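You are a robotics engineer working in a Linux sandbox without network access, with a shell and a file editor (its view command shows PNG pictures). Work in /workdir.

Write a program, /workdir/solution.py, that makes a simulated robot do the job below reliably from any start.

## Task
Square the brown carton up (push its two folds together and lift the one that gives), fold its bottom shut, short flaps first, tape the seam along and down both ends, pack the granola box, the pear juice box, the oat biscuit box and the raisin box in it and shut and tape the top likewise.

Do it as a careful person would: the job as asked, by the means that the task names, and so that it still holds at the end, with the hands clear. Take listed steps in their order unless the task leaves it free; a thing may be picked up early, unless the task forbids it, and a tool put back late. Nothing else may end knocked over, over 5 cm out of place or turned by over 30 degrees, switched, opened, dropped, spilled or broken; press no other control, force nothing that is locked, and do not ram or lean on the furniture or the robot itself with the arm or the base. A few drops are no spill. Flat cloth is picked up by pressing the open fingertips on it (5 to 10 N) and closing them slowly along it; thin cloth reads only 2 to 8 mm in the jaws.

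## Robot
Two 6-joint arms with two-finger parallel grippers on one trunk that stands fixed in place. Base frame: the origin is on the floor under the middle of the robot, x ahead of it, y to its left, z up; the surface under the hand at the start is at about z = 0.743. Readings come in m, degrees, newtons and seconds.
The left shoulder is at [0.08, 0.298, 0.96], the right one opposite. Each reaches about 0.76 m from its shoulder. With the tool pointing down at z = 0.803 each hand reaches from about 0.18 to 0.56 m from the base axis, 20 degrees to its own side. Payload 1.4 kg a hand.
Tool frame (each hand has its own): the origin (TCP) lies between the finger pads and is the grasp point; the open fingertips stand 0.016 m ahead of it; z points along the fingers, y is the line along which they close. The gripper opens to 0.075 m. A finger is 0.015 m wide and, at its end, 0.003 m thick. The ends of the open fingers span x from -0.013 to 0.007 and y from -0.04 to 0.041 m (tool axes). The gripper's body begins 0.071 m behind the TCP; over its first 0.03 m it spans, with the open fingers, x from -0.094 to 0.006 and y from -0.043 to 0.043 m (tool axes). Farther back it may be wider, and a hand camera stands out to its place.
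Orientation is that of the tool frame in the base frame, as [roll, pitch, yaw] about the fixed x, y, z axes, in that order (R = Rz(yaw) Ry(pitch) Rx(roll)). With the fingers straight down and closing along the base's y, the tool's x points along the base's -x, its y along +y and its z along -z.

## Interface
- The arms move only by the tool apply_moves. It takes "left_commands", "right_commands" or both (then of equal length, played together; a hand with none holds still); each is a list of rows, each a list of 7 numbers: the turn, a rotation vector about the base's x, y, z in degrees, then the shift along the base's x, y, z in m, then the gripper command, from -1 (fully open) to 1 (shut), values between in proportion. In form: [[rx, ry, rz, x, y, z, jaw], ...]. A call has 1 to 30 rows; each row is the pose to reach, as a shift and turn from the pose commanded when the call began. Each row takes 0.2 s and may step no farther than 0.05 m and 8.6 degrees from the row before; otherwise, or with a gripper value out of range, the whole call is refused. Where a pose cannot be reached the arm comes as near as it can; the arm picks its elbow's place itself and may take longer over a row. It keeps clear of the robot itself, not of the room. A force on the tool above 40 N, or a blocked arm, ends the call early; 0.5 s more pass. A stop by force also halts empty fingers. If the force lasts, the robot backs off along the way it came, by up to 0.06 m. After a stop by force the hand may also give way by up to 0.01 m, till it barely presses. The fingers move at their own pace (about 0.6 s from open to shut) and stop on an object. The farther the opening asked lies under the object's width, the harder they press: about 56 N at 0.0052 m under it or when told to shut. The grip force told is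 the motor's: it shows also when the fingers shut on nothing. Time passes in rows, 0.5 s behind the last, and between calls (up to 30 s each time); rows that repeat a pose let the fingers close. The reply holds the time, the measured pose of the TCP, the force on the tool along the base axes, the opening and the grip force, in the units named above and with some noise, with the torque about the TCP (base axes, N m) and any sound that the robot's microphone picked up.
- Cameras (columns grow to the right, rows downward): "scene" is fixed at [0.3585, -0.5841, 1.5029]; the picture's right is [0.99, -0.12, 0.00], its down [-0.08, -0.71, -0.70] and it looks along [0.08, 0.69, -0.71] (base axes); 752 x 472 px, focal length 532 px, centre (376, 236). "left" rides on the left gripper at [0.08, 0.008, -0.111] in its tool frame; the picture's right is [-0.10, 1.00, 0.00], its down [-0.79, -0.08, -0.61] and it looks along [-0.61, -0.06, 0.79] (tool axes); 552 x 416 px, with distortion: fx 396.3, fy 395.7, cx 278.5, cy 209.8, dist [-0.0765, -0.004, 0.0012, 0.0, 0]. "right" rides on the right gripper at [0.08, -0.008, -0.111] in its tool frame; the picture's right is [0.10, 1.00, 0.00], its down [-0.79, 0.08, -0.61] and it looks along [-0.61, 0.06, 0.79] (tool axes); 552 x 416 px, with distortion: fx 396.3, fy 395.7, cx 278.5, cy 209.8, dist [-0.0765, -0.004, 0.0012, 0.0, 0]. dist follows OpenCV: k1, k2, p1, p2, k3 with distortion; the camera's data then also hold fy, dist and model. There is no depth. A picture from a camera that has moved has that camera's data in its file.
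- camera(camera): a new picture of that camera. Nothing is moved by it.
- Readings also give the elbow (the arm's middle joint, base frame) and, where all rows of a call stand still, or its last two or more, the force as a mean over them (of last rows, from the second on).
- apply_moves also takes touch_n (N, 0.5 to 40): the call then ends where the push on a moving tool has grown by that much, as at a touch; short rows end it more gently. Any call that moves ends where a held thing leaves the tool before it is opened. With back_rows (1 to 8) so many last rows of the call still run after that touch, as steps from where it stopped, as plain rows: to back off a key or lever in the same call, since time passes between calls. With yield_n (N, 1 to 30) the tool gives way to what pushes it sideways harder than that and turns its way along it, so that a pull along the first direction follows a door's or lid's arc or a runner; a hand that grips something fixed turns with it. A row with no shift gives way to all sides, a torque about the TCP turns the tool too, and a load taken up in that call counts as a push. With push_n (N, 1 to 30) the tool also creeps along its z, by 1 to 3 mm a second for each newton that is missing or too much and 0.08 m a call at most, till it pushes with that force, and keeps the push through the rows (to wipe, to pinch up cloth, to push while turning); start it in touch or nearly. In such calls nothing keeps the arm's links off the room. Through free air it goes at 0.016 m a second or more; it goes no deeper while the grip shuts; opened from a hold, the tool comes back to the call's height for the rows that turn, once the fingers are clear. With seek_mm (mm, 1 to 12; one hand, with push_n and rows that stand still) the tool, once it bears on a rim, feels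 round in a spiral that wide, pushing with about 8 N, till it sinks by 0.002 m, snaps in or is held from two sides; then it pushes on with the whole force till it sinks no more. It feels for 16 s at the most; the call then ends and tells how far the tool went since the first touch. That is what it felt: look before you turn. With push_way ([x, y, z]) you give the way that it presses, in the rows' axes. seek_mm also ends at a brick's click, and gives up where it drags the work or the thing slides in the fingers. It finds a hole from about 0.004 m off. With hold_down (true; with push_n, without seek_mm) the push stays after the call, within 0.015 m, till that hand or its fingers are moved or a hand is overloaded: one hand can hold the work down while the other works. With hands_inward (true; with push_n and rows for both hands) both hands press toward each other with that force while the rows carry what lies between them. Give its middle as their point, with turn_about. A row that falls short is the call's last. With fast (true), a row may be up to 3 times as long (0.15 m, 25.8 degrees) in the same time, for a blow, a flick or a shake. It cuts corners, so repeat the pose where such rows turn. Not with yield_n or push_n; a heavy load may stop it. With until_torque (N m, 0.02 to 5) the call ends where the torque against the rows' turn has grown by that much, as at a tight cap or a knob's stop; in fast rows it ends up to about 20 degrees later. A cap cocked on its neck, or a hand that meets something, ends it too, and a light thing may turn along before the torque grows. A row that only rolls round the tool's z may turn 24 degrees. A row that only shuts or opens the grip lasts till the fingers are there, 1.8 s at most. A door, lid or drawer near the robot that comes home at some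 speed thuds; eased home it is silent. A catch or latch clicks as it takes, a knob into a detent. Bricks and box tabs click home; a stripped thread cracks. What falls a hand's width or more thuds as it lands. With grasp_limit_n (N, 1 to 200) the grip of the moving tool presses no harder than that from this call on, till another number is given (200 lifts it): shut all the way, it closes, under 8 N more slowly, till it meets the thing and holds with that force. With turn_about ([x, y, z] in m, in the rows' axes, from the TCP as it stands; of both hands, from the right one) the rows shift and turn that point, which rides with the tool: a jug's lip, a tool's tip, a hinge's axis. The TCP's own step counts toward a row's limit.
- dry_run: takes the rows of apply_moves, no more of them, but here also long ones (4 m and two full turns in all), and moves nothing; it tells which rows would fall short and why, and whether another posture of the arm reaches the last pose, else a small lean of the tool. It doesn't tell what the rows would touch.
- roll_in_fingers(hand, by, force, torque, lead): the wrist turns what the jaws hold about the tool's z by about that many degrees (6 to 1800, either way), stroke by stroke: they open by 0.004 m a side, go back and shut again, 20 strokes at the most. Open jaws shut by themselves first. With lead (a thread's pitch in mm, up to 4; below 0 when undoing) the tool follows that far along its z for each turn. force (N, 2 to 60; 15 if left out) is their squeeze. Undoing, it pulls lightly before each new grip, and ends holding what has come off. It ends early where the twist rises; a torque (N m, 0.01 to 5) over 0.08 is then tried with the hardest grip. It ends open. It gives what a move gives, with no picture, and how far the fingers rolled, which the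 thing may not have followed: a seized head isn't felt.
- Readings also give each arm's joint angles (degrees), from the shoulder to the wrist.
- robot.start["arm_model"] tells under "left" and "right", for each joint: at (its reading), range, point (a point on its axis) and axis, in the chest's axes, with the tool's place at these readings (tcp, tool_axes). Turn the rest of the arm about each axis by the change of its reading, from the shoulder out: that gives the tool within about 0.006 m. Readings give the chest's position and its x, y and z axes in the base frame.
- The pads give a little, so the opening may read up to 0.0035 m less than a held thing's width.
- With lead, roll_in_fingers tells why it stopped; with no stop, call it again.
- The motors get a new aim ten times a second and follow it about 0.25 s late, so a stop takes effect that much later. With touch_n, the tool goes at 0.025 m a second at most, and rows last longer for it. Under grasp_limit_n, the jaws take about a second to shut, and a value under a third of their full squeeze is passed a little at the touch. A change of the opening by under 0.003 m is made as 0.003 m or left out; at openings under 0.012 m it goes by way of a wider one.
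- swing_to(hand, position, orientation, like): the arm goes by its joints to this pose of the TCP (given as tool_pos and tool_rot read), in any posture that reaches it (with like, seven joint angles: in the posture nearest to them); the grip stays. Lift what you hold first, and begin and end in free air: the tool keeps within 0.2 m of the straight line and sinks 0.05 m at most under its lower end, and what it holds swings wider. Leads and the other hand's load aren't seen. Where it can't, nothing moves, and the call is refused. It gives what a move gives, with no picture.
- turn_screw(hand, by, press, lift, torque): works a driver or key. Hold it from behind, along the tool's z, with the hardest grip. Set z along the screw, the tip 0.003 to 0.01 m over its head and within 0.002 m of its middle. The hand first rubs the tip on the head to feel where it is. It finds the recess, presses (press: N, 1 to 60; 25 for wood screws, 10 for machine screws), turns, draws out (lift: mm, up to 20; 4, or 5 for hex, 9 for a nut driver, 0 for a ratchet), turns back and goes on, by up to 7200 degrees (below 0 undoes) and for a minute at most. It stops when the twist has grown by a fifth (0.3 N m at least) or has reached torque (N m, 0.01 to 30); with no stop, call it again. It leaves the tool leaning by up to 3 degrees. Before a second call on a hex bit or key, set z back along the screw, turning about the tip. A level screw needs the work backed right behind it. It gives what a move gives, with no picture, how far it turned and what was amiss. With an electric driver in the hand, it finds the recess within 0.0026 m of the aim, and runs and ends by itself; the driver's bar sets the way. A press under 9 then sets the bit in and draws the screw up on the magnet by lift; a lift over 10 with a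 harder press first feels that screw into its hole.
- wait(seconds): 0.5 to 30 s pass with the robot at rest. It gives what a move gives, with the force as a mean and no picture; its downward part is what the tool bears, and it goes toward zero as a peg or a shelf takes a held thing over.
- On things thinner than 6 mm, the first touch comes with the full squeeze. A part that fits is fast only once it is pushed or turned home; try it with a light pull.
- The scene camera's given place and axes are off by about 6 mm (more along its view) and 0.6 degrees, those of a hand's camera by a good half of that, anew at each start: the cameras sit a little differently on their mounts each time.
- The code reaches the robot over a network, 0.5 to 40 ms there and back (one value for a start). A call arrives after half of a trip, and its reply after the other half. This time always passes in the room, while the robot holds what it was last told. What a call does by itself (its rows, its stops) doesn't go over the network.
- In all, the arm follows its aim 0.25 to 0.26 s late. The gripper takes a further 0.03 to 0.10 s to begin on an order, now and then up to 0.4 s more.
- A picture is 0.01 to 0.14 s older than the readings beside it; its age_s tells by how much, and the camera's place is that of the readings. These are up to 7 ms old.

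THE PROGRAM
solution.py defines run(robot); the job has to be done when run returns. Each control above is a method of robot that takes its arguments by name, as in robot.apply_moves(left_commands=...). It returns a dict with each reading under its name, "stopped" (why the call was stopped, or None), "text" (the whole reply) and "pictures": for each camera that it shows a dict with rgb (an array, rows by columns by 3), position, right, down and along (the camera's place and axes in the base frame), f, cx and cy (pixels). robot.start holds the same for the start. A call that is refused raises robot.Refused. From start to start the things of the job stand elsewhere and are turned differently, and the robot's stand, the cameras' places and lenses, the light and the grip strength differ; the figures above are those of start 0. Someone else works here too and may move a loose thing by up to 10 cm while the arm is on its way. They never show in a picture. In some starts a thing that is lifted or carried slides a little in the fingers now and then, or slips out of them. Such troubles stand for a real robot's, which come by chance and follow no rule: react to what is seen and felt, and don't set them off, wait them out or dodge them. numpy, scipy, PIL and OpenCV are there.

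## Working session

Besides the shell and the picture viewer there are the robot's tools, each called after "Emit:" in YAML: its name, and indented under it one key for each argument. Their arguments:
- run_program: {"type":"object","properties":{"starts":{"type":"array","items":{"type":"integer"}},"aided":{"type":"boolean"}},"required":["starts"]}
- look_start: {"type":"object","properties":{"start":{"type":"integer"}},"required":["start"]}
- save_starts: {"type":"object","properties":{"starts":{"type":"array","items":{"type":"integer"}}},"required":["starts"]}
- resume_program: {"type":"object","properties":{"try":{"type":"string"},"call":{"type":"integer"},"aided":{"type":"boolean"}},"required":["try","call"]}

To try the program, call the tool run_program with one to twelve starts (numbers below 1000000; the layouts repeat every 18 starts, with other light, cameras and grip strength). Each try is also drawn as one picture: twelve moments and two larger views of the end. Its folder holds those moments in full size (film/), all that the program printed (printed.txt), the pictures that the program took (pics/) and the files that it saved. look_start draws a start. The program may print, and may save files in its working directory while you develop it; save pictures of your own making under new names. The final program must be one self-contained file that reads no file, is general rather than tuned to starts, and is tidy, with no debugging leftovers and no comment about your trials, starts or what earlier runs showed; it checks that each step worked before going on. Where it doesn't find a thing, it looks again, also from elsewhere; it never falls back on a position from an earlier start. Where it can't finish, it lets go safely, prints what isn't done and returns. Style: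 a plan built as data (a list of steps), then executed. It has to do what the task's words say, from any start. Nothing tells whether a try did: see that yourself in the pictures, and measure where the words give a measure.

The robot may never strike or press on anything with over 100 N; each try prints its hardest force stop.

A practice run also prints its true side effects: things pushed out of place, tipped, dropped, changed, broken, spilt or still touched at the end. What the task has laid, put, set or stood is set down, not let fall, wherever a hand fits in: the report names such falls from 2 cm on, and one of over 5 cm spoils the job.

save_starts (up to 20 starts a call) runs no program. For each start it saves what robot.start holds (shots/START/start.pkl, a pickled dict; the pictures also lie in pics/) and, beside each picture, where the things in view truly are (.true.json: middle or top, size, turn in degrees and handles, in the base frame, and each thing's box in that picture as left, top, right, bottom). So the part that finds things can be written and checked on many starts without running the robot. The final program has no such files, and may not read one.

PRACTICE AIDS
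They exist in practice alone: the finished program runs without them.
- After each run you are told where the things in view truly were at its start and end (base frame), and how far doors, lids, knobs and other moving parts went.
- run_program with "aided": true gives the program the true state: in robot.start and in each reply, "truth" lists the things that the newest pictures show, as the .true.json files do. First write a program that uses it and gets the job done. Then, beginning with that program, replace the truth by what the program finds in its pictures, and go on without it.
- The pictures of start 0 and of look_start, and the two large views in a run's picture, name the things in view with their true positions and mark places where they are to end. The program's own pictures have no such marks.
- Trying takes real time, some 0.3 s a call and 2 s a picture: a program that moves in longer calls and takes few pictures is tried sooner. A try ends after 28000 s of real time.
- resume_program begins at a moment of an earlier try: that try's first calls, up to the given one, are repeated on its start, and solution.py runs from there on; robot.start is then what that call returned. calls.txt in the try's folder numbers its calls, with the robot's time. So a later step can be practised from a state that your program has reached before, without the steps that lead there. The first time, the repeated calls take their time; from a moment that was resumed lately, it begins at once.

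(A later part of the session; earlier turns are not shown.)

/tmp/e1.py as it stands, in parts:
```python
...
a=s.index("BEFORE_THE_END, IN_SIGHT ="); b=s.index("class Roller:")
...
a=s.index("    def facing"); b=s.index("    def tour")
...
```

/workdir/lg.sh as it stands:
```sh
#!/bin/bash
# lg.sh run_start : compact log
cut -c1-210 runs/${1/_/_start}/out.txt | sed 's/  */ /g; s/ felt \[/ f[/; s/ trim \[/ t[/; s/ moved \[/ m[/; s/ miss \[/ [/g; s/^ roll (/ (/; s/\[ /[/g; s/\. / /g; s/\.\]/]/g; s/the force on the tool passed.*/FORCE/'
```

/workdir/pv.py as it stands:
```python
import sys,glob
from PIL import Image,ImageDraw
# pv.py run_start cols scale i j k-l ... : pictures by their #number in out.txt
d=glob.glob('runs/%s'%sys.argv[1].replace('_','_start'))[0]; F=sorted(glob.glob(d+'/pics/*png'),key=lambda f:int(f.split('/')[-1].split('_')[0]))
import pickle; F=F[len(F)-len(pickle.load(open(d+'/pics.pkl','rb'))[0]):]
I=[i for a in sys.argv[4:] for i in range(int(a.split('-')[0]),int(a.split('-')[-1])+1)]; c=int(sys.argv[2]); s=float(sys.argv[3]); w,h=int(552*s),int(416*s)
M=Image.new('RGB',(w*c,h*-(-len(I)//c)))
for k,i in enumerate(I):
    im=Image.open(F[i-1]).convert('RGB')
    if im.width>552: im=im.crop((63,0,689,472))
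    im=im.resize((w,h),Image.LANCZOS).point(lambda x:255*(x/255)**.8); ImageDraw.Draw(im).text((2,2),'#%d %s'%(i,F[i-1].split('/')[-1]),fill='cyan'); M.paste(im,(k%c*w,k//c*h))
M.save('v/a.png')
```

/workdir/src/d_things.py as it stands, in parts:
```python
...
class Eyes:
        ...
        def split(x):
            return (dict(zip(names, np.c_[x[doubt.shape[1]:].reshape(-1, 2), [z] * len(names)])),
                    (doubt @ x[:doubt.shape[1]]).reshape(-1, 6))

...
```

```bash
cd /workdir && cat src/k_tape.py src/j_handle.py
```

```text
# ---------------------------------------------------------------- taping

GUN_LEAN = vec(10, 0, -12, 22, 34)
CARRYING = Grasp(vec(-0.08 + 0 * GUN_LEAN, HANDLE[1], 0.025), Ry(180 - GUN_LEAN))
TAPING = Grasp(vec(-0.06, HANDLE[1], 0.025), Ry(170) @ Rz(180))     # the only one with which the roller gets round
HANGING = np.array([[0, 0, -1], [0, -1, 0], [-1, 0, 0]])            # the gun's axes over a seam that runs along y
TAPE_WIDTH = 0.048
TAPE_DOWN = 0.059                                                   # how far the roller goes down each end


def roller_at(carton, along, down, bearing, lean, force=0.0, gap=0.0):
    """The aim for the roller on the seam; it lies off the carton by `bearing` from straight up."""
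    normal = carton.R @ vec(0, sin(bearing), cos(bearing))
    spot = carton.at(0, along * (LENGTH + CARD) / 2, (HEIGHT + CARD) / 2 - down) + (ROLLER_RADIUS + gap) * normal
    return Aim(spot, carton.R @ Rx(lean) @ HANGING @ TAPING.R, -force * normal, TAPING.in_tool(ROLLER))


# The roller's way as (along, down, bearing, lean, force, gap). It eases off round the edges, where it would shoot ahead.
BEFORE_THE_END, IN_SIGHT = (-1, -0.04, -90, 28, 0, 0.04), (-0.5, 0, 0, 5, 0, 0.035)
UP_THE_END = [(-1, TAPE_DOWN, -90, 32, 5), (-1, 0.035, -90, 32, 5), (-1, 0.011, -90, 32, 4)]
ONTO_THE_TOP = [(-1, 0.003, -90, 32, 1), (-1, -0.008, -90, 32, 0)]
FIRST_HALF = [(-0.9, 0, 0, 30, 0, 0.008), (-0.9, 0, 0, 30, 3), (-0.88, 0, 0, 28, 7),
              (-0.7, 0, 0, 16, 7), (-0.45, 0, 0, 3, 7), (-0.2, 0, 0, 0, 7)]
SECOND_HALF = [(0.15, 0, 0, 0, 7), (0.5, 0, 0, -10, 7), (0.8, 0, 0, -34, 7)]
OFF_THE_TOP = [(0.92, 0, 0, -42, 5), (0.96, 0, 0, -47, 0), (1, -0.004, 90, -52, 0, 0.012), (1, 0.02, 90, -52, 0, 0.014)]
DOWN_THE_END = [(1, down, 90, -52, 5.5) for down in (0.02, 0.04, TAPE_DOWN, 0.035, 0.008)]


class Roller:
    """Runs the roller along the carton: it gives way across the surface and keeps to its line along it."""

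    def __init__(self, bench):
        self.bench, self.point, self.felt, self.trim = bench, TAPING.in_tool(ROLLER), ZERO, ZERO

    def at(self, *mark, **how):
        return replace(roller_at(self.bench.carton, *mark, **how), point=self.point)

    def sight(self):
        """Find where the roller really hangs, by the orange tape on it; the left camera looks along the seam."""
        robot = self.bench.robot
        robot.move(step=0.015, turn=5, right=self.at(*IN_SIGHT))
        robot.settle('right')
        view = self.bench.glance((0.004, 1.5, 0.5, 0.1))[0][0]
        x, z = np.meshgrid(np.arange(-40, 41) * 0.002, np.arange(-25, 26) * 0.002)
        offsets = turned(self.bench.carton.R, vec(x, 0, z))
        orange = sample(view.tones, view.project(robot.place('right') + offsets))[..., 1:].sum(axis=-1) > 0.85
        orange &= z > -IN_SIGHT[-1]
        band = (np.abs(x) < TAPE_WIDTH / 2) & (np.abs(z) < ROLLER_RADIUS)
        beside = (np.abs(x) < TAPE_WIDTH / 2 + 0.01) & (np.abs(z + 0.005) < ROLLER_RADIUS + 0.005) & ~band
        match = cv2.filter2D(np.float32(orange), -1, np.float32(band) - beside) / band.sum()
        print('      sight %.2f' % match.max(), x.ravel()[match.argmax()], z.ravel()[match.argmax()])
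        if match.max() < 0.5:
            raise Failed('the roller is not in sight')
        self.point = self.point + offsets.reshape(-1, 3)[match.argmax()] @ robot.aim('right').R

    def go(self, *marks):
        aims = [self.at(*mark) for mark in marks]
        self.bench.robot.move(step=0.007, turn=5, right=[aim.shifted(self.felt + self.trim, aim.force) for aim in aims])

    def reaches(self, mark):
        """Go to a mark, and learn from where the roller gets to."""
        aim, normal = self.at(*mark), self.bench.carton.R @ Rx(-mark[2]) @ UP
        self.go(mark)
        miss = self.bench.robot.place('right') - aim.p - self.felt
        across = (miss @ normal) * normal
        roller_report(self, mark, miss)
        if norm(miss - across) > 0.016 or norm(across) > 0.03:
            self.trim = ZERO
            return False
        if norm(aim.force) > 4.5:
            self.felt = np.clip(self.felt + 0.6 * across, -0.02, 0.02)
        self.trim = self.trim - 0.6 * miss
        self.trim = self.trim - (self.trim @ normal) * normal
        return norm(across) < 0.016

    def run(self, marks):
        """Where the roller catches or slips, it is brought to the mark without pressure and pressed on again."""
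        for mark in marks:
            if not any(self.reaches(aim) and aim is mark for aim in (mark, mark, (*mark[:4], 0, 0.018), mark, mark)):
                raise Failed('the roller has left its line')


def seam_holds(bench, carton):
    """The room to spare for taping, and how the left hand holds the flaps down for each half of the seam."""
    robot, around = bench.imagined().robot, bench.surroundings(GUN)
    robot.arms['right'].carry(*load_of(GUN, TAPING))
    robot.arms['right'].opening = 0.0
    choices = [((0, 0.075), (-90, 55, 0), combinations((0, -15, 15, 30), (0, 10, -7), (0,)), FULL_OPENING,
                UP_THE_END[::2] + FIRST_HALF[1::2]),
               ((0.07, 0.05), (-150, 25, -70), combinations(range(-15, 61, 15), (0, 10, 20, -7), (0, 35, 70)), 0.0,
                SECOND_HALF[::2] + OFF_THE_TOP[1:3] + DOWN_THE_END[2:3])]
    shut, holds, least = around + carton.shut().blocks(), [], 1.0
    for spot, posture, changes, opening, marks in choices:
        robot.arms['left'].opening = opening
        aims = Aim(carton.at(*spot, HEIGHT / 2 + CARD), carton.R @ slant(*(vec(*changes) + posture).T))
        way = [roller_at(carton, *mark) for mark in marks]
        spare = robot.comfort('left', [(aims, shut)] + [(aims, [], robot.arms['right'].joints(aim)[0]) for aim in way])
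        best = np.argmax(np.minimum(spare, ENOUGH) - norm(vec(*changes)) / 10000)
        least = min(least, spare[best], robot.comfort('right', [(aim, around) for aim in way])[0])
        holds.append(aims[best])
    return least, holds


def room_to_tape(bench, carton):
    return seam_holds(bench, carton)[0]


def move_gun(bench, goal):
    spare = np.minimum(*(ease_of(bench, 'right', gun, CARRYING) for gun in (bench.things[GUN], goal)))
    grasp = CARRYING[np.argmax(np.minimum(spare, ENOUGH) - np.abs(GUN_LEAN - 10) / 10000)]
    pick_up(bench, 'right', GUN, grasp)
    put_down(bench, 'right', grasp, goal)


def lay_gun_ready(bench):
    """Lay the gun where the right hand can take it for taping, out of the carton's way."""
    if ease_of(bench, 'right', bench.things[GUN], TAPING)[0] > 0.002:
        return
    x, y, yaw = combinations(np.arange(0.15, 0.6, 0.025), np.arange(-0.7, -0.25, 0.025), range(-10, 121, 10))
    guns, others = Thing(GUN, vec(x, y, bench.z), yaw), bench.surroundings(GUN)[1:] + [bench.carton.footprint()]
    parts = np.array([guns.place + turned(Rz(yaw), part) for part in (HANDLE - 0.02 * EX, ROLL, ROLLER)])
    spare = np.min([ease_of(bench, 'right', guns, grasp) for grasp in (TAPING, CARRYING[0])]
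                   + [*(distance_to(others, parts) - 0.06), *(bench.from_edge(parts) - 0.01)], axis=0)
    best = np.argmax(np.minimum(spare, 0.014) - 0.02 * np.hypot(x - 0.4, y + 0.52))
    if spare[best] < 0.003:
        raise Failed('there is no place for the tape gun')
    move_gun(bench, Thing(GUN, guns.place[best], yaw[best]))


def put_gun_back(bench):
    gun, home = bench.things[GUN], bench.gun_home
    if norm(gun.place - home.place) > 0.02 or abs(wrap(gun.yaw - home.yaw)) > 12:
        move_gun(bench, home)


def tape_contrast(carton, views, marks):
    """How much less blue than the card beside them places on the seam look; -1 where no view shows them."""
    along, down, bearing = np.transpose(marks)
    normals = turned(carton.R, vec(0, sin(bearing), cos(bearing)))
    points = carton.at(vec(-0.04, -0.008, 0.008, 0.04)[:, None], along * (LENGTH + CARD) / 2, (HEIGHT + CARD) / 2 - down)
    contrast = np.full(len(marks), -1.0)
    for view in views:
        tones = sample(view.tones, view.project(points))[..., 1:].sum(axis=-1)
        seen = view.shows(points).all(axis=0) & (np.sum(unit(view.place - points[1]) * normals, axis=-1) > 0.3)
        contrast = np.maximum(contrast, np.where(seen, vec(-0.5, 0.5, 0.5, -0.5) @ tones, -1))
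    print('      contrast', *(contrast * 100).round().astype(int))
    return contrast


def check_tape(bench):
    """Look for bare places along the seam and down its left end."""
    views, _ = bench.look((0.01, 4, 0.5, 0.1), [bench.carton, bench.carton.sprung()], opening=0.0)
    marks = [(along, 0, 0) for along in np.linspace(-0.9, 0.9, 19)] + [(1, down, 90) for down in (0.015, 0.027, 0.04)]
    contrast = tape_contrast(bench.carton, views, marks)
    if np.any(contrast[contrast > -1] < 0.07):
        raise Failed('the seam is not taped all the way')


def tape_seam(bench):
    """Run the gun up the right end, along the seam and down the left end, while the left hand holds the flaps down.

    No camera sees the right end, so there the tape has to be heard coming off the roll.
    """
    bring_carton(bench, TAPING_PLACE, room_to_tape)
    lay_gun_ready(bench)
    robot, carton = bench.robot, bench.carton
    both, edge = seam_holds(bench, carton)[1]
    pick_up(bench, 'right', GUN, TAPING)
    roller = Roller(bench)
    robot.travel(bench.obstacles(GUN), pace=0.8, right=roller.at(*BEFORE_THE_END))
    robot.travel(bench.obstacles(GUN), FULL_OPENING, left=both.shifted(0.08 * UP))
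    robot.move(step=0.01, left=[both.shifted(0.025 * UP, -10 * UP), both.shifted(ZERO, -21 * UP)])
    bench.carton = carton.shut()
    roller.sight()
    robot.move(step=0.02, turn=5, right=[roller.at(*BEFORE_THE_END), roller.at(*UP_THE_END[0][:4], gap=0.03)])
    robot.settle('right')
    robot.heard = ''
    roller.run(UP_THE_END)
    bench.tape_begun |= robot.heard.count('rip') > 1
    if not bench.tape_begun:
        raise Failed('the tape does not take')
    roller.go(*ONTO_THE_TOP)
    roller.run(FIRST_HALF)
    robot.move(left=both.shifted(0.04 * UP))
    robot.travel(bench.obstacles(GUN), 0.0, left=edge.shifted(0.035 * UP))
    robot.move(step=0.01, left=[edge.shifted(0.004 * UP), edge.shifted(ZERO, -15 * UP)])
    roller.felt = roller.felt * UP
    roller.run(SECOND_HALF)
    roller.go(*OFF_THE_TOP)
    roller.run(DOWN_THE_END)
    robot.move(step=0.012, right=roller.at(*DOWN_THE_END[-1][:4], gap=0.035))
    robot.move(left=edge.shifted(0.04 * UP))
    robot.travel(bench.obstacles(GUN), FULL_OPENING, left=bench.lookout('left', carton.centre, 45))
    put_down(bench, 'right', TAPING, bench.things[GUN])
    check_tape(bench)
    bench.tape_begun = False


# ---------------------------------------------------------------- picking things up and putting them down

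@dataclass
class Grasp:
    """The tool's pose in the frame of the thing that it holds."""
    p: np.ndarray
    R: np.ndarray

    def __getitem__(self, index):
        return Grasp(self.p[index], self.R[index])

    def on(self, place, yaw):
        return Aim(place + turned(Rz(yaw), self.p), Rz(yaw) @ self.R, point=ZERO)

    def in_tool(self, point):
        return (point - self.p) @ self.R


def jaws_for(name):
    """How wide the jaws read on a thing, how far they open for it and how hard they may press."""
    if name == GUN:
        return HANDLE_SIZE[1], 0.06, 200
    return SIZE[name][1] - 0.003, FULL_OPENING, 12


def load_of(name, grasp):
    """A held thing's weight, its centre of mass and the balls that cover it, in the tool frame."""
    if name == GUN:
        balls = [(ROLL, 0.06, 0.015), (ROLLER + vec(-0.016, 0.01, 0), 0.034, 0.04),
                 (HANDLE - 0.04 * EX, 0.025, 0.02), (HANDLE + 0.01 * EX, 0.025, 0.02)]
        weight, middle = 3.5, vec(0.02, 0, ROLL[2])
    else:
        length, width, height = SIZE[name]
        balls = [(vec(x * (length - height), y * (width - height), height) / 2, height / 2 + 0.002, 0.025)
                 for x in (-1, 0, 1) for y in (-1, 1)]
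        weight, middle = 0.8, height / 2 * UP
    return weight, grasp.in_tool(middle), [(*grasp.in_tool(centre), radius, leeway) for centre, radius, leeway in balls]


def lifted(aim):
    return aim.shifted(0.055 * UP - 0.01 * aim.R[..., 2])


def ease_of(bench, hand, thing, grasp):
    """The room to spare for taking a thing with a grasp, or for putting it down."""
    aim, obstacles = grasp.on(thing.place, thing.yaw), bench.obstacles(thing.name)
    return bench.robot.comfort(hand, [(aim, obstacles), (lifted(aim), obstacles)], jaws_for(thing.name)[1])


def hover_over(bench, hand, aim):
    """A pose near a grasp from which the hand's camera looks down on what is to be grasped."""
    rise, back, lean = combinations((0.07, 0.1, 0.13, 0.17, 0.21), np.arange(12) * 0.03, range(-30, 51, 10))
    aims = Aim(aim.p + rise[:, None] * UP + back[:, None] * unit(aim.R[:, 0] * LEVEL), aim.R @ Ry(lean), point=ZERO)
    sight = unit(aim.p - aims.p - aims.R @ CAMERA)
    poor = norm(sight - aims.R @ vec(-0.5, 0, 0.866)) + np.maximum(sight[:, 2] + 0.75, 0)
    spare = bench.robot.comfort(hand, [(aims, bench.obstacles())], FULL_OPENING)
    return aims[np.argmax(np.minimum(spare, ENOUGH) - 0.03 * poor - 0.05 * np.abs(rise - 0.1) - 0.02 * back)]


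def look_at(bench, hand, name, aim=None):
    """Find a thing from close by; where it is not in sight, search for it."""
    place = bench.things[name].place
    aim = aim or Aim(place + 0.03 * UP, slant(heading(place - ARM_BASE[hand]), 60))
    poses = {OTHER[hand]: bench.resting(OTHER[hand]), hand: hover_over(bench, hand, aim)}
    bench.robot.travel(bench.obstacles(), jaws_for(name)[1], **poses)
    if not bench.spot(name, [bench.view(hand), bench.view('scene')]):
        bench.search(name)
        bench.robot.travel(bench.obstacles(), jaws_for(name)[1], **poses)
    return bench.things[name]


def confirm(bench, hand, name, aim=None):
    """Make sure that a thing which a hand is about to touch still lies where the plan has it."""
    thing, seen = bench.things[name], look_at(bench, hand, name, aim)
    if norm(seen.place - thing.place) > 0.02 or abs(seen.yaw - thing.yaw) > 10:
        raise Failed(f'the {name} has been moved')
    return seen


def sits_in_jaws(bench, hand, name):
    return abs(bench.robot.opening(hand) - jaws_for(name)[0]) < 0.005


def let_go(bench, name, opening=None):
    hand, _ = bench.held.pop(name)
    bench.robot.arms[hand].carry()
    bench.robot.grip(**{hand: opening or jaws_for(name)[1]})


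def pick_up(bench, hand, name, grasp):
    """Look at a thing closely, take it with a grasp and lift it off the table."""
    robot, thing = bench.robot, bench.things[name]
    _, opening, squeeze = jaws_for(name)
    thing = confirm(bench, hand, name, grasp.on(thing.place, thing.yaw))
    aim = grasp.on(thing.place, thing.yaw)
    robot.travel(bench.obstacles(name), **{hand: lifted(aim)})
    robot.settle(hand)
    robot.move(step=0.012, **{hand: aim})
    robot.grip(squeeze, **{hand: 0.0})
    if not sits_in_jaws(bench, hand, name):
        robot.grip(**{hand: opening})
        raise Failed(f'the {name} does not sit in the jaws')
    robot.arms[hand].carry(*load_of(name, grasp))
    bench.held[name] = hand, grasp
    robot.move(step=0.02, **{hand: lifted(aim)})


def put_down(bench, hand, grasp, goal):
    """Set the held thing down as `goal` and let it go."""
    robot, aim = bench.robot, grasp.on(goal.place, goal.yaw)
    robot.travel(bench.obstacles(goal.name), pace=0.7, **{hand: lifted(aim)})
    robot.settle(hand)
    robot.move(step=0.008, rest=2, **{hand: aim.shifted(-0.002 * UP)})
    bench.things[goal.name] = goal
    let_go(bench, goal.name)
    robot.move(**{hand: lifted(aim)})
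```

```bash
cd /workdir && ./lg.sh 086_6 | grep -v "locate\|^ lag" | awk '/mark longs/{f=1} f' | sed -n '1,62p' | cut -c1-140
```

```text
== mark longs 365.6 cpu 23
 > choose_station (0.43 -0.15 41) -> (0.43 -0.15 41) spare 0.015 
 > pick_up tape gun (0.48 -0.52 17) off -0.080 dip 80
 spot tape gun gran -3,-0,1 | pear -3,6,2 | oat -1,8,-0 | rais -2,6,0 | tape 4,5,-0 | leaf 1,5,0 | z -4
 > put_down (0.40 -0.52 20)
 > pick_up tape gun (0.40 -0.52 20) off -0.060 dip 80
 spot tape gun gran -3,-0,1 | pear -3,6,2 | oat -1,8,-0 | rais -2,6,0 | tape 0,5,0 | leaf 1,5,0 | z -4
 see#100 t=420 [0.431 -0.149] yaw 41 skew -0 n90 f90 l90 r90 sup 0.64/69 | err [0 7 -5] 1 wall 89.9 bb=90 fb=90 ft=3 lb=90 rb=90
 sight 0.85 -0.012 -0.008
 (-1, 0.059, -90, 32, 5) [-1 -3 0] f[0 0 0] t[0 0 0] m[-4 -5 5] -1 gun [-8 1 -2] ft=3 
 (-1, 0.035, -90, 32, 5) [-1 -1 -5] f[0 -2 0] t[1 0 0] m[-4 -5 5] -1 gun [-8 1 -3] ft=3 rip
 (-1, 0.011, -90, 32, 4) [0 -1 -2] f[0 -2 0] t[1 0 3] m[-4 -5 5] -1 gun [-8 1 -3] ft=3 rip
 (-0.9, 0, 0, 30, 0, 0.008) [2 0 3] f[0 -2 0] t[1 0 4] m[-4 -5 5] -1 gun [-8 3 -2] ft=3 
 (-0.9, 0, 0, 30, 3) [-1 -5 -3] f[0 -2 0] t[-1 0 0] m[-4 -5 5] -1 gun [-6 5 -2] ft=3 rip
 (-0.88, 0, 0, 28, 7) [2 -7 -5] f[0 -2 0] t[0 3 0] m[-4 -5 5] -1 gun [-8 4 -1] ft=3 
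 (-0.7, 0, 0, 16, 7) [3 0 -2] f[0 -2 -3] t[-1 8 0] m[-4 -5 5] -1 gun [-9 5 -1] ft=3 rip
 (-0.45, 0, 0, 3, 7) [2 2 0] f[0 -2 -5] t[-3 8 0] m[-4 -5 5] -1 gun [-10 5 -1] ft=3 rip
 (-0.2, 0, 0, 0, 7) [1 -2 0] f[0 -2 -4] t[-4 7 0] m[-4 -5 5] -1 gun [-11 4 -1] ft=3 rip
 (0.15, 0, 0, 0, 7) [0 1 0] f[0 0 -4] t[-5 8 0] m[-4 -4 5] -1 gun [-10 4 -1] ft=2 rip
 (0.5, 0, 0, -10, 7) [-2 7 1] f[0 0 -4] t[-5 7 0] m[-4 -4 5] -1 gun [-11 4 -1] ft=2 rip, rip
 (0.8, 0, 0, -34, 7) [-1 21 -10] f[0 0 -3] t[-4 3 0] m[-4 -4 5] -1 gun [-13 5 -3] ft=2 rip
 (0.8, 0, 0, -34, 7) [1 19 -10] f[0 0 -3] t[0 0 0] m[-2 -4 5] -1 gun [-14 6 -3] 
 (0.8, 0, 0, -34, 0, 0.018) [4 11 -7] f[0 0 -3] t[0 0 0] m[-2 -4 5] -1 gun [-13 8 -5] 
 (0.8, 0, 0, -34, 7) [0 19 -10] f[0 0 -3] t[-3 -6 0] m[-2 -4 5] -1 gun [-13 6 -3] bt=2 rip
 (0.8, 0, 0, -34, 7) [1 21 -10] f[0 0 -3] t[0 0 0] m[-2 -4 5] -1 gun [-13 5 -2] bt=2 
tape the bottom: the roller has left its line
== mark fail1 457.1 cpu 26
 > put_down (0.40 -0.52 19)
 !! 473.0 apply_moves ['heard: snap']
 see#135 t=488 [0.441 -0.163] yaw 41 skew 0 n101 f79 l90 r93 sup 0.58/114 | err [0 3 -5] -0 wall 89.9 bb=90 fb=90 lb=90 rb=90
== mark rec1 488.5 cpu 27
 > choose_station (0.44 -0.16 41) -> (0.44 -0.16 41) spare 0.019 
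 > pick_up tape gun (0.40 -0.52 19) off -0.060 dip 80
 spot tape gun gran -3,-0,1 | pear -3,6,2 | oat -1,8,-0 | rais -2,6,0 | tape 0,4,-0 | leaf 1,5,0 | z -4
 see#140 t=522 [0.439 -0.163] yaw 41 skew 0 n90 f90 l90 r90 sup 0.54/60 | err [-1 5 -5] -0 wall 89.9 bb=90 fb=90 ft=2 lb=90 rb=90
 sight 0.89 -0.012 -0.008
 (-1, 0.059, -90, 32, 5) [-1 -2 -2] f[0 0 0] t[0 0 0] m[-3 -4 5] 0 gun [-7 1 -2] ft=2 
 (-1, 0.035, -90, 32, 5) [0 -1 -8] f[0 -1 0] t[1 0 1] m[-3 -4 5] 0 gun [-7 1 -3] ft=2 rip
 (-1, 0.011, -90, 32, 4) [0 -1 -1] f[0 -2 0] t[1 0 6] m[-3 -4 5] 0 gun [-7 2 -2] ft=2 rip
 (-0.9, 0, 0, 30, 0, 0.008) [0 4 4] f[0 -2 0] t[1 0 6] m[-2 -4 5] 0 gun [-8 3 -2] ft=2 
 (-0.9, 0, 0, 30, 3) [1 -7 -4] f[0 -2 0] t[1 -3 0] m[-2 -4 5] 0 gun [-5 6 0] ft=2 rip
 (-0.88, 0, 0, 28, 7) [3 -9 -5] f[0 -2 0] t[0 2 0] m[-3 -4 5] 0 gun [-8 5 -1] ft=2 
 (-0.7, 0, 0, 16, 7) [3 2 -2] f[0 -2 -3] t[-2 7 0] m[-2 -4 5] 0 gun [-8 5 0] ft=2 rip
 (-0.45, 0, 0, 3, 7) [1 2 0] f[0 -2 -4] t[-3 6 0] m[-2 -4 5] 0 gun [-10 5 -1] ft=2 rip
 (-0.2, 0, 0, 0, 7) [0 0 0] f[0 -2 -5] t[-4 5 0] m[-2 -4 5] 0 gun [-9 5 0] ft=2 rip
 (0.15, 0, 0, 0, 7) [0 1 0] f[0 0 -4] t[-4 5 0] m[-2 -4 5] 0 gun [-10 4 -1] ft=2 rip
 (0.5, 0, 0, -10, 7) [-1 4 1] f[0 0 -4] t[-4 4 0] m[-2 -4 5] 0 gun [-10 4 -1] ft=2 rip
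 (0.8, 0, 0, -34, 7) [-1 21 -10] f[0 0 -4] t[-3 2 0] m[-2 -4 5] 0 gun [-12 5 -3] ft=2 rip, rip
 (0.8, 0, 0, -34, 7) [2 20 -10] f[0 0 -4] t[0 0 0] m[-1 -4 5] 0 gun [-13 6 -3] bt=2 
 (0.8, 0, 0, -34, 0, 0.018) [3 10 -7] f[0 0 -4] t[0 0 0] m[-1 -4 5] 0 gun [-13 8 -4] bt=2 
 (0.8, 0, 0, -34, 7) [0 19 -10] f[0 0 -4] t[-2 -6 0] m[1 -4 5] 0 gun [-13 7 -3] bt=2 
 (0.8, 0, 0, -34, 7) [0 21 -10] f[0 0 -4] t[0 0 0] m[1 -4 5] 0 gun [-13 5 -2] bt=2 
tape the bottom: the roller has left its line
== mark fail2 559.7 cpu 29
 > put_down (0.40 -0.52 18)
 !! 572.1 apply_moves ['heard: snap']
 see#175 t=590 [0.447 -0.168] yaw 41 skew 0 n101 f79 l91 r88 sup 0.53/107 | err [1 3 -5] 0 wall 89.9 bb=90 fb=90 lb=90 rb=90
== mark rec2 590.5 cpu 30
 > choose_station (0.45 -0.17 41) -> (0.45 -0.17 41) spare 0.019 
 > pick_up tape gun (0.40 -0.52 18) off -0.060 dip 80
 spot tape gun gran -3,-0,1 | pear -3,6,2 | oat -1,8,-0 | rais -2,6,0 | tape 2,5,0 | leaf 1,5,0 | z -4
 see#180 t=624 [0.445 -0.167] yaw 42 skew 0 n90 f90 l90 r90 sup 0.55/62 | err [-0 5 -5] 0 wall 89.9 bb=90 fb=90 lb=90 rb=90
```

```bash
cd /workdir && python3 pv.py 086_6 2 1 121 123 127 129; for r in 0 8 9 12; do ./lg.sh 086_$r | grep "^ (0.8, 0, 0, -34\|^ (0.5, 0\|^ (1, 0.02," | cut -c1-100; done
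```

```text
 (0.5, 0, 0, -10, 7) [-3 9 0] f[0 0 -2] t[-5 11 0] m[2 -1 -2] -0 gun [2 5 6] ft=2 rip, rip
 (0.8, 0, 0, -34, 7) [-1 8 1] f[0 0 -2] t[-4 6 0] m[2 -1 -2] -0 gun [4 6 3] ft=2 rip
 (1, 0.02, 90, -52, 5.5) [-11 -9 0] f[0 0 -2] t[-3 1 0] m[5 -3 -2] 1 gun [6 11 -1] 
 (0.5, 0, 0, -10, 7) [-2 9 0] f[0 0 -4] t[-3 10 0] m[5 -2 -2] -0 gun [1 4 7] rip, rip
 (0.8, 0, 0, -34, 7) [4 7 1] f[0 0 -4] t[-2 5 0] m[5 -2 -2] -0 gun [3 6 4] rip
 (1, 0.02, 90, -52, 5.5) [-11 -7 -2] f[0 0 -4] t[-4 0 0] m[5 -3 -2] -0 gun [6 10 0] rip
 (0.5, 0, 0, -10, 7) [-1 4 1] f[0 0 -3] t[-4 12 0] m[-1 -2 4] -0 gun [-9 1 2] rip, rip
 (0.8, 0, 0, -34, 7) [-3 5 1] f[0 0 -2] t[-3 10 0] m[-1 -2 4] -0 gun [-9 1 1] rip
 (1, 0.02, 90, -52, 5.5) [-7 -9 2] f[0 0 -2] t[-1 6 0] m[0 -3 4] -0 gun [-8 7 -2] bt=2 rip
 (0.5, 0, 0, -10, 7) [-3 7 1] f[0 0 -3] t[-4 13 0] m[1 -4 4] -0 gun [-9 0 2] rip
 (0.8, 0, 0, -34, 7) [-3 5 1] f[0 0 -2] t[-2 9 0] m[1 -4 4] -0 gun [-9 0 1] rip
 (1, 0.02, 90, -52, 5.5) [-10 -9 2] f[0 0 -2] t[0 5 0] m[1 -5 4] 0 gun [-8 5 -2] rip
 (0.5, 0, 0, -10, 7) [0 9 -1] f[0 0 0] t[-3 6 0] m[13 5 1] -1 gun [-3 13 17] ft=3 rip
 (0.8, 0, 0, -34, 7) [6 8 5] f[0 0 -1] t[-4 0 0] m[13 5 1] -1 gun [-5 16 9] ft=3 rip
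 (1, 0.02, 90, -52, 5.5) [-10 -9 -1] f[0 0 2] t[-7 -4 0] m[14 4 1] 1 gun [-6 20 1] bt=-2 ft=2 rip
 (0.5, 0, 0, -10, 7) [0 5 -1] f[0 0 -2] t[-1 5 0] m[12 4 0] -1 gun [-4 10 17] rip, rip
 (0.8, 0, 0, -34, 7) [5 5 3] f[0 0 -3] t[-1 1 0] m[12 4 0] -1 gun [-6 14 12] rip
 (1, 0.02, 90, -52, 5.5) [-8 -6 0] f[0 0 -1] t[-4 -2 0] m[13 4 0] -0 gun [-8 18 5] rip
 (0.5, 0, 0, -10, 7) [-1 6 -2] f[0 0 -2] t[0 5 0] m[3 -2 4] -1 gun [-8 8 10] ft=4 rip
 (0.8, 0, 0, -34, 7) [5 21 -11] f[0 0 -3] t[0 1 0] m[3 -2 4] -1 gun [-8 14 6] ft=4 rip
 (0.8, 0, 0, -34, 7) [5 21 -11] f[0 0 -3] t[0 0 0] m[3 -2 4] -1 gun [-9 14 6] 
 (0.8, 0, 0, -34, 0, 0.018) [4 11 -6] f[0 0 -3] t[0 0 0] m[3 -2 4] -1 gun [-8 14 5] rip
 (0.8, 0, 0, -34, 7) [4 3 2] f[0 0 -3] t[-2 -7 0] m[3 -2 4] -1 gun [-9 12 6] 
 (1, 0.02, 90, -52, 5.5) [-9 -17 3] f[0 0 -2] t[-5 -8 0] m[4 -4 4] -0 gun [-10 13 1] rip rip
 (1, 0.02, 90, -52, 5.5) [-5 -8 2] f[0 -10 -2] t[1 0 -2] m[4 -4 4] -0 gun [-11 13 0] 
```

View /workdir/v/a.png

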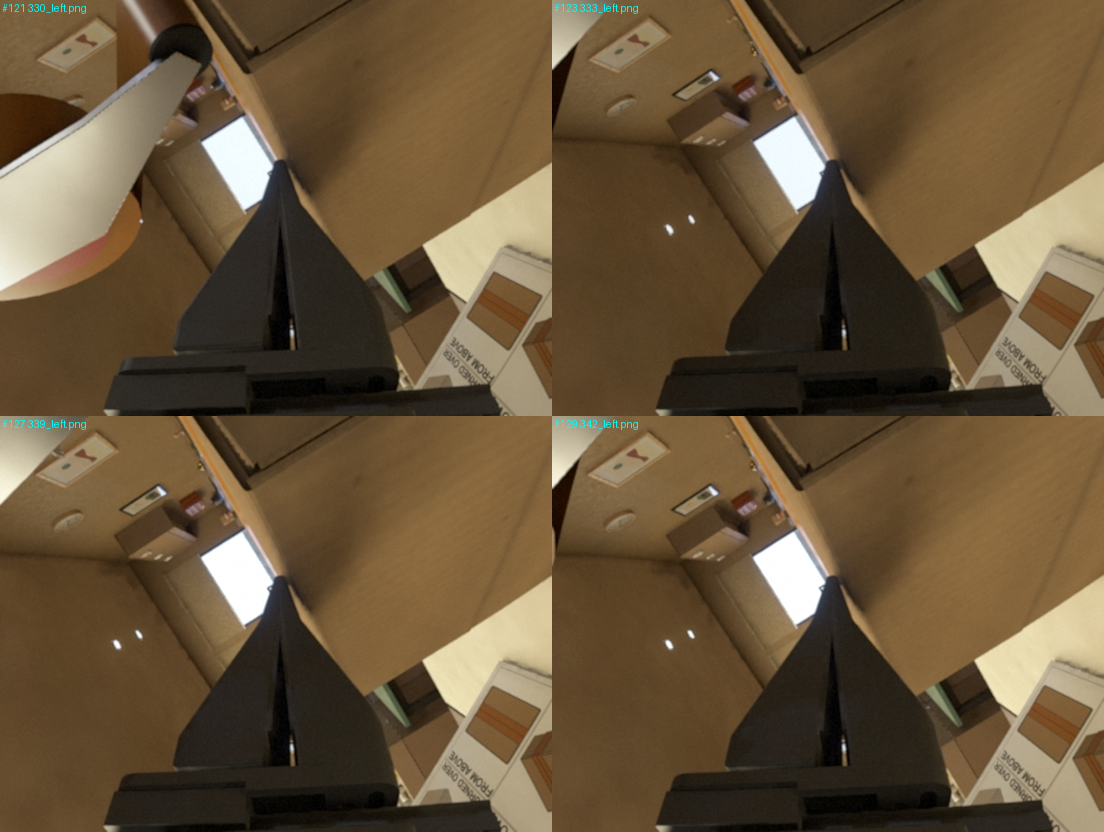

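```bash
cd /workdir && python3 - <<'E'
import glob,cv2,numpy as np
f=sorted(x for x in glob.glob('runs/086_start6/pics/*.png') if not x.split('/')[-1].startswith('000'))
f.sort(key=lambda x:int(x.split('/')[-1].split('_')[0]))
ims=[cv2.imread(f[i-1]) for i in (122,124,128,130)]
print([f[i-1] for i in (122,124,128,130)])
cv2.imwrite('v/a.png',np.vstack([np.hstack(ims[:2]),np.hstack(ims[2:])]))
E
```

```text
['runs/086_start6/pics/331_scene.png', 'runs/086_start6/pics/334_scene.png', 'runs/086_start6/pics/340_scene.png', 'runs/086_start6/pics/343_scene.png']
```

View /workdir/v/a.png

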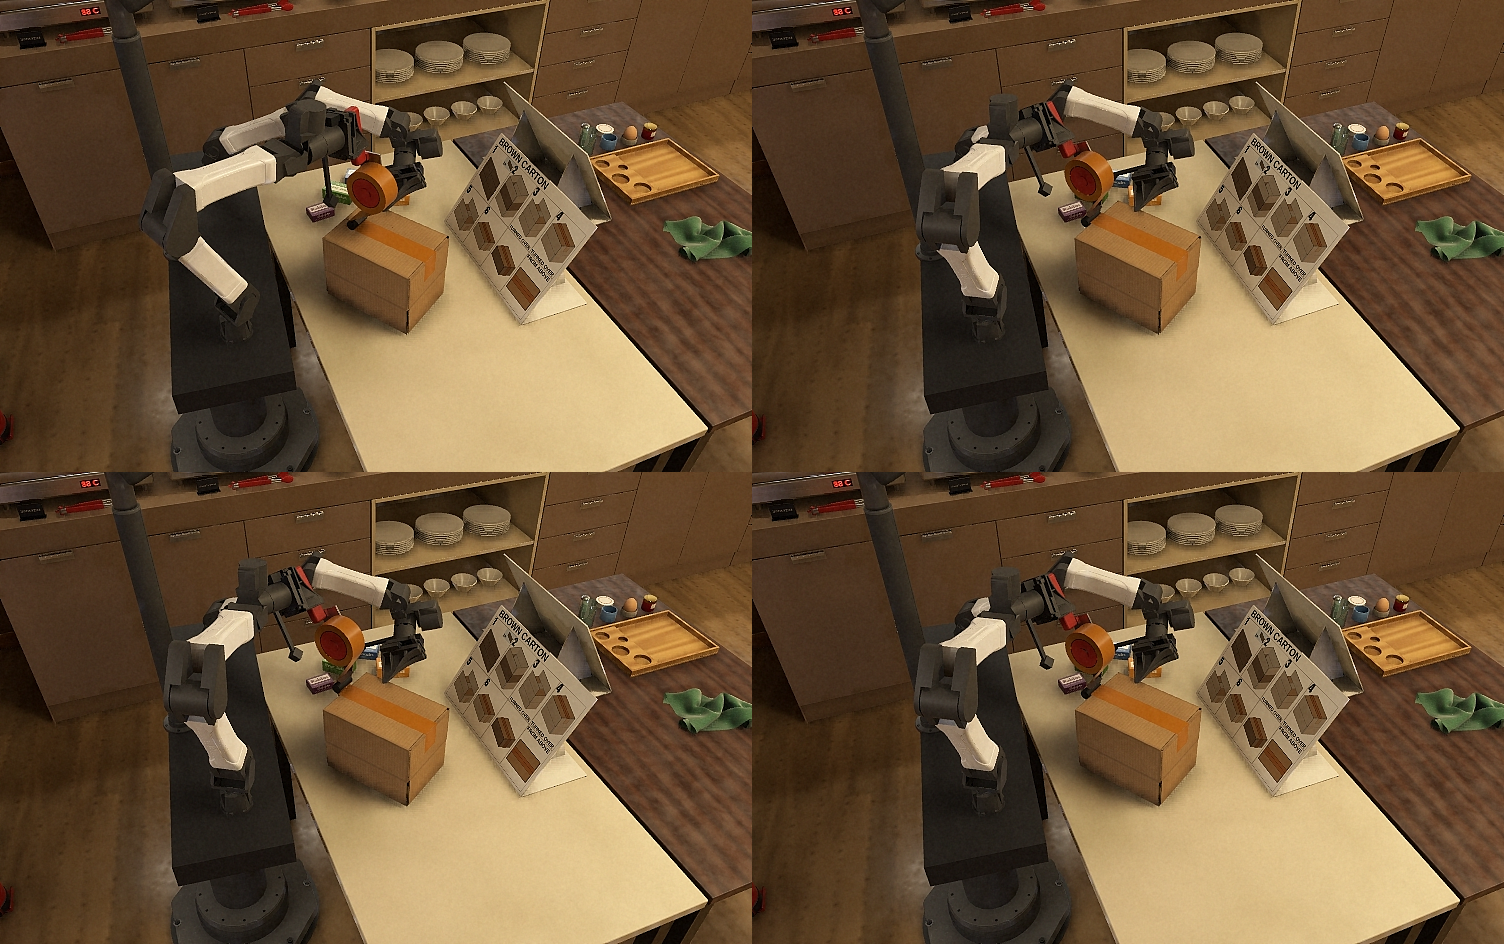

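```bash
cd /workdir && for d in runs/082_start* runs/086_start*; do r=$(basename $d | sed 's/_start/_/'); echo "## $r"; ./lg.sh $r | awk '/mark square/{f=1} /mark stand|mark fail/{if(f)exit} f' | grep "plan_shift\|see#" | cut -c1-60 | head -5; done; ./lg.sh 086_12 | grep -v "locate\|^ lag\|^ spot" | awk '/mark tape/{f=1} f' | cut -c1-175 | head -70
```

```text
## 082_0
 > plan_shift (0.42 0.05 -2) -> (0.45 -0.07 0)
 see#35 t=188 [0.445 -0.061] yaw 2 skew -17 n-2 f-1 l-0 r1 s
 see#38 t=211 [0.417 -0.069] yaw 8 skew -18 n4 f-1 l-0 r-0 s
## 082_1
 see#25 t=138 [0.36 -0.007] yaw 5 skew 0 n1 f-0 l0 r1 sup 0.
## 082_2
 see#30 t=155 [0.381 -0.065] yaw 7 skew -5 n2 f-1 l3 r-3 sup
## 082_3
## 082_4
## 082_5
## 086_0
 see#23 t=116 [0.406 -0.033] yaw 1 skew -17 n1 f-0 l-2 r-0 s
## 086_12
 > plan_shift (0.44 -0.03 -7) -> (0.45 -0.07 0)
 see#23 t=115 [0.444 -0.06 ] yaw -4 skew -17 n-1 f-1 l-1 r0 
 see#26 t=137 [0.413 -0.044] yaw 2 skew -23 n2 f-0 l-3 r1 su
## 086_16
 see#28 t=154 [0.371 -0.178] yaw -12 skew -6 n2 f-0 l-1 r1 s
## 086_3
 > plan_shift (0.51 -0.14 -13) -> (0.45 -0.11 0)
 see#53 t=340 [0.5 -0.129] yaw -5 skew -1 n-2 f-1 l0 r1 sup 
 > plan_shift (0.50 -0.13 -5) -> (0.45 -0.11 0)
 see#56 t=362 [0.496 -0.12 ] yaw -0 skew -0 n-1 f-1 l0 r1 su
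 > plan_shift (0.50 -0.12 -0) -> (0.45 -0.11 0)
## 086_4
## 086_6
 see#24 t=133 [0.358 -0.001] yaw 13 skew -4 n1 f-1 l-2 r1 su
## 086_8
 see#25 t=139 [0.424 -0.029] yaw -5 skew -5 n1 f1 l-1 r1 sup
## 086_9
 > plan_shift (0.39 0.07 -2) -> (0.45 -0.07 0)
 see#37 t=237 [0.439 -0.079] yaw 1 skew -10 n-1 f3 l3 r3 sup
 see#40 t=262 [0.42 -0.051] yaw 3 skew -24 n2 f1 l-2 r0 sup 
== mark tape 492.3 cpu 29
 > choose_station (0.41 -0.16 47) -> (0.44 -0.04 0) spare 0.015 
 > plan_shift (0.41 -0.16 47) -> (0.44 -0.04 47)
 see#149 t=512 [0.436 -0.042] yaw 49 skew 0 n1 f-1 l-2 r-0 sup 0.57/123 | err [-2 -1 -4] 0 wall 89.7 bb=90 fb=90 lb=90 rb=90
 > plan_shift (0.44 -0.04 49) -> (0.41 -0.04 32)
 see#152 t=531 [0.401 -0.048] yaw 36 skew -0 n1 f-1 l-2 r-1 sup 0.58/125 | err [-4 -1 -4] 0 wall 89.7 bb=90 fb=90 lb=90 rb=90
 > plan_shift (0.40 -0.05 36) -> (0.44 -0.04 0)
 see#155 t=549 [0.444 -0.041] yaw 1 skew -0 n1 f-1 l-1 r-0 sup 0.55/132 | err [-1 -1 -4] 0 wall 89.7 bb=90 fb=90 lb=90 rb=90
 peek#156 t=565 | err [-41 -2 -53] 1 wall 89.7 bb=90 bt=6 fb=90 lb=90 lt=2 rb=90
 see#159 t=572 [0.437 -0.039] yaw -1 skew -1 n4 f1 l5 r5 sup 0.49/113 | err [-59 1 44] 0 wall 89.7 fb=90 lb=90 rb=90
turn the carton over: the carton has not turned
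== mark fail1 572.0 cpu 37
 see#162 t=580 [0.437 -0.038] yaw -1 skew -0 n7 f0 l6 r5 sup 0.45/118 | err [-59 2 44] 0 wall 89.7 fb=90 lb=90 rb=90
== mark rec1 579.8 cpu 38
 > choose_station (0.44 -0.04 -1) -> (0.44 -0.04 -1) spare 0.016 
 peek#163 t=596 | err [-59 6 -3] -3 wall 89.7 bb=90 ft=7 lb=90 rb=90
 see#166 t=604 [0.458 -0.067] yaw 38 skew 0 n-0 f1 l-1 r-0 sup 0.64/142 | err [-3 -5 -3] -0 wall 89.6 bb=90 fb=90 ft=2 rb=90
 > choose_station (0.46 -0.07 38) -> (0.50 -0.04 0) spare 0.013 
 > plan_shift (0.46 -0.07 38) -> (0.50 -0.04 0)
 see#169 t=625 [0.502 -0.041] yaw 1 skew 0 n-2 f2 l-2 r-1 sup 0.65/146 | err [-3 -2 -3] 0 wall 89.6 fb=90 ft=2 lb=90 rb=90
 peek#170 t=640 | err [-11 -3 -5] 5 wall 89.6 bb=90 lb=90 rb=90 rt=3
 see#173 t=646 [0.506 -0.039] yaw -3 skew -0 n3 f1 l-2 r2 sup 0.65/143 | err [-6 -1 -3] 0 wall 89.6 rb=90
== mark flip 646.5 cpu 42
 > choose_station (0.51 -0.04 -3) -> (0.41 -0.03 -40) spare 0.014 
 > plan_shift (0.51 -0.04 -3) -> (0.41 -0.03 -40)
 see#176 t=672 [0.436 -0.059] yaw -37 skew 1 n2 f1 l-0 r1 sup 0.62/147 | err [-5 -1 -3] 0 wall 89.6 bb=90 fb=90 rb=90
 > plan_shift (0.44 -0.06 -37) -> (0.41 -0.03 -40)
 see#179 t=689 [0.407 -0.037] yaw -38 skew 1 n3 f1 l-1 r1 sup 0.63/151 | err [-4 -3 -3] 0 wall 89.6 bb=90 fb=90 lb=90 rb=90
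 > pick_up granola box (0.34 0.22 -9) off 0.000 dip 60
 peek#183 t=710 | err [-4 -3 -3] 0 wall 89.6 bb=90 fb=90 lb=90 rb=90
 peek#185 t=715 | err [-4 -3 -3] 0 wall 89.6 bb=90 fb=90 lb=90 rb=90
 peek#187 t=717 | err [-4 -3 -3] 0 wall 89.6 bb=90 fb=90 lb=90 rb=90
 granola box [0 0 0.028] [0 150 0] -12 [-0.474 0.155 1.237]
 peek#188 t=722 | err [-4 -3 -3] 0 wall 89.6 bb=90 fb=90 lb=90 rb=90
 packed: gran [34 -58 -24] yaw 0 tilt 0 |
 see#191 t=727 [0.408 -0.036] yaw -38 skew 1 n3 f2 l-1 r1 sup 0.62/152 | err [-3 -2 -3] 0 wall 89.6 bb=90 fb=90 lb=90 rb=90
== mark pack1 727.3 cpu 46
 > choose_station (0.41 -0.04 -38) -> (0.41 -0.04 -38) spare 0.011 
 > pick_up pear juice box (0.44 0.40 91) off 0.000 dip 60
 peek#195 t=756 | err [-3 -2 -3] 0 wall 89.6 bb=90 fb=90 lb=90 rb=90
 peek#197 t=760 | err [-3 -2 -3] 0 wall 89.6 bb=90 fb=90 lb=90 rb=90
 peek#199 t=762 | err [-3 -2 -3] 0 wall 89.6 bb=90 fb=90 lb=90 rb=90
 pear juice box [0 0 0.028] [0 150 0] -12 [-0.203 0.174 -0.149]
 peek#200 t=767 | err [-2 -3 -3] -0 wall 89.6 bb=90 fb=90 lb=90 rb=90
 packed:
 see#203 t=771 [0.406 -0.034] yaw -38 skew 1 n3 f2 l-1 r1 sup 0.62/157 | err [-4 -1 -3] 0 wall 89.6 bb=90 fb=90 lb=90 rb=90
== mark pack2 770.8 cpu 47
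 > choose_station (0.41 -0.03 -38) -> (0.41 -0.03 -38) spare 0.010 
 > pick_up oat biscuit box (0.56 0.27 294) off -0.015 dip 70
 peek#207 t=792 | err [-4 -1 -3] 0 wall 89.6 bb=90 fb=90 lb=90
 peek#209 t=796 | err [-4 -1 -3] 0 wall 89.6 bb=90 fb=90 lb=90
 peek#211 t=798 | err [-4 -1 -3] 0 wall 89.6 bb=90 fb=90 lb=90
 oat biscuit box [-0.015 0 0.022] [0 160 0] -12 [-0.668 -0.382 2.443]
 peek#212 t=804 | err [-4 -1 -3] 0 wall 89.6 bb=90 fb=90 lb=90
 packed: gran [40 -60 -24] yaw -3 tilt 0 | oat [30 68 -27] yaw -2 tilt 0 |
 see#215 t=807 [0.405 -0.034] yaw -38 skew 1 n3 f2 l-1 r1 sup 0.62/151 | err [-4 -1 -3] 0 wall 89.6 bb=90 fb=90 lb=90 rb=90
== mark pack3 807.1 cpu 48
 > choose_station (0.41 -0.03 -38) -> (0.41 -0.03 -38) spare 0.011 
 > pick_up raisin box (0.48 0.16 23) off 0.000 dip 70
pack a box: the raisin box has been moved
== mark fail2 811.2 cpu 48
 see#220 t=825 [0.406 -0.034] yaw -38 skew 1 n2 f2 l-1 r1 sup 0.62/161 | err [-3 -1 -3] 0 wall 89.6 bb=90 fb=90 lb=90 rb=90
== mark rec2 825.0 cpu 50
 > choose_station (0.41 -0.03 -38) -> (0.41 -0.03 -38) spare 0.010 
 > pick_up raisin box (0.47 0.18 -9) off 0.015 dip 55
 peek#224 t=848 | err [-3 -1 -3] 0 wall 89.6 bb=90 fb=90 lb=90 rb=90
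 peek#226 t=852 | err [-3 -1 -3] 0 wall 89.6 bb=90 fb=90 lb=90 rb=90
 peek#228 t=855 | err [-3 -1 -3] 0 wall 89.6 bb=90 fb=90 lb=90 rb=90
 raisin box [0.015 0 0.021] [0 145 0] -12 [0.459 -0.556 2.25 ]
 peek#229 t=860 | err [-0 -5 -3] 0 wall 89.6 bb=90 fb=90 lb=90 rb=90
```

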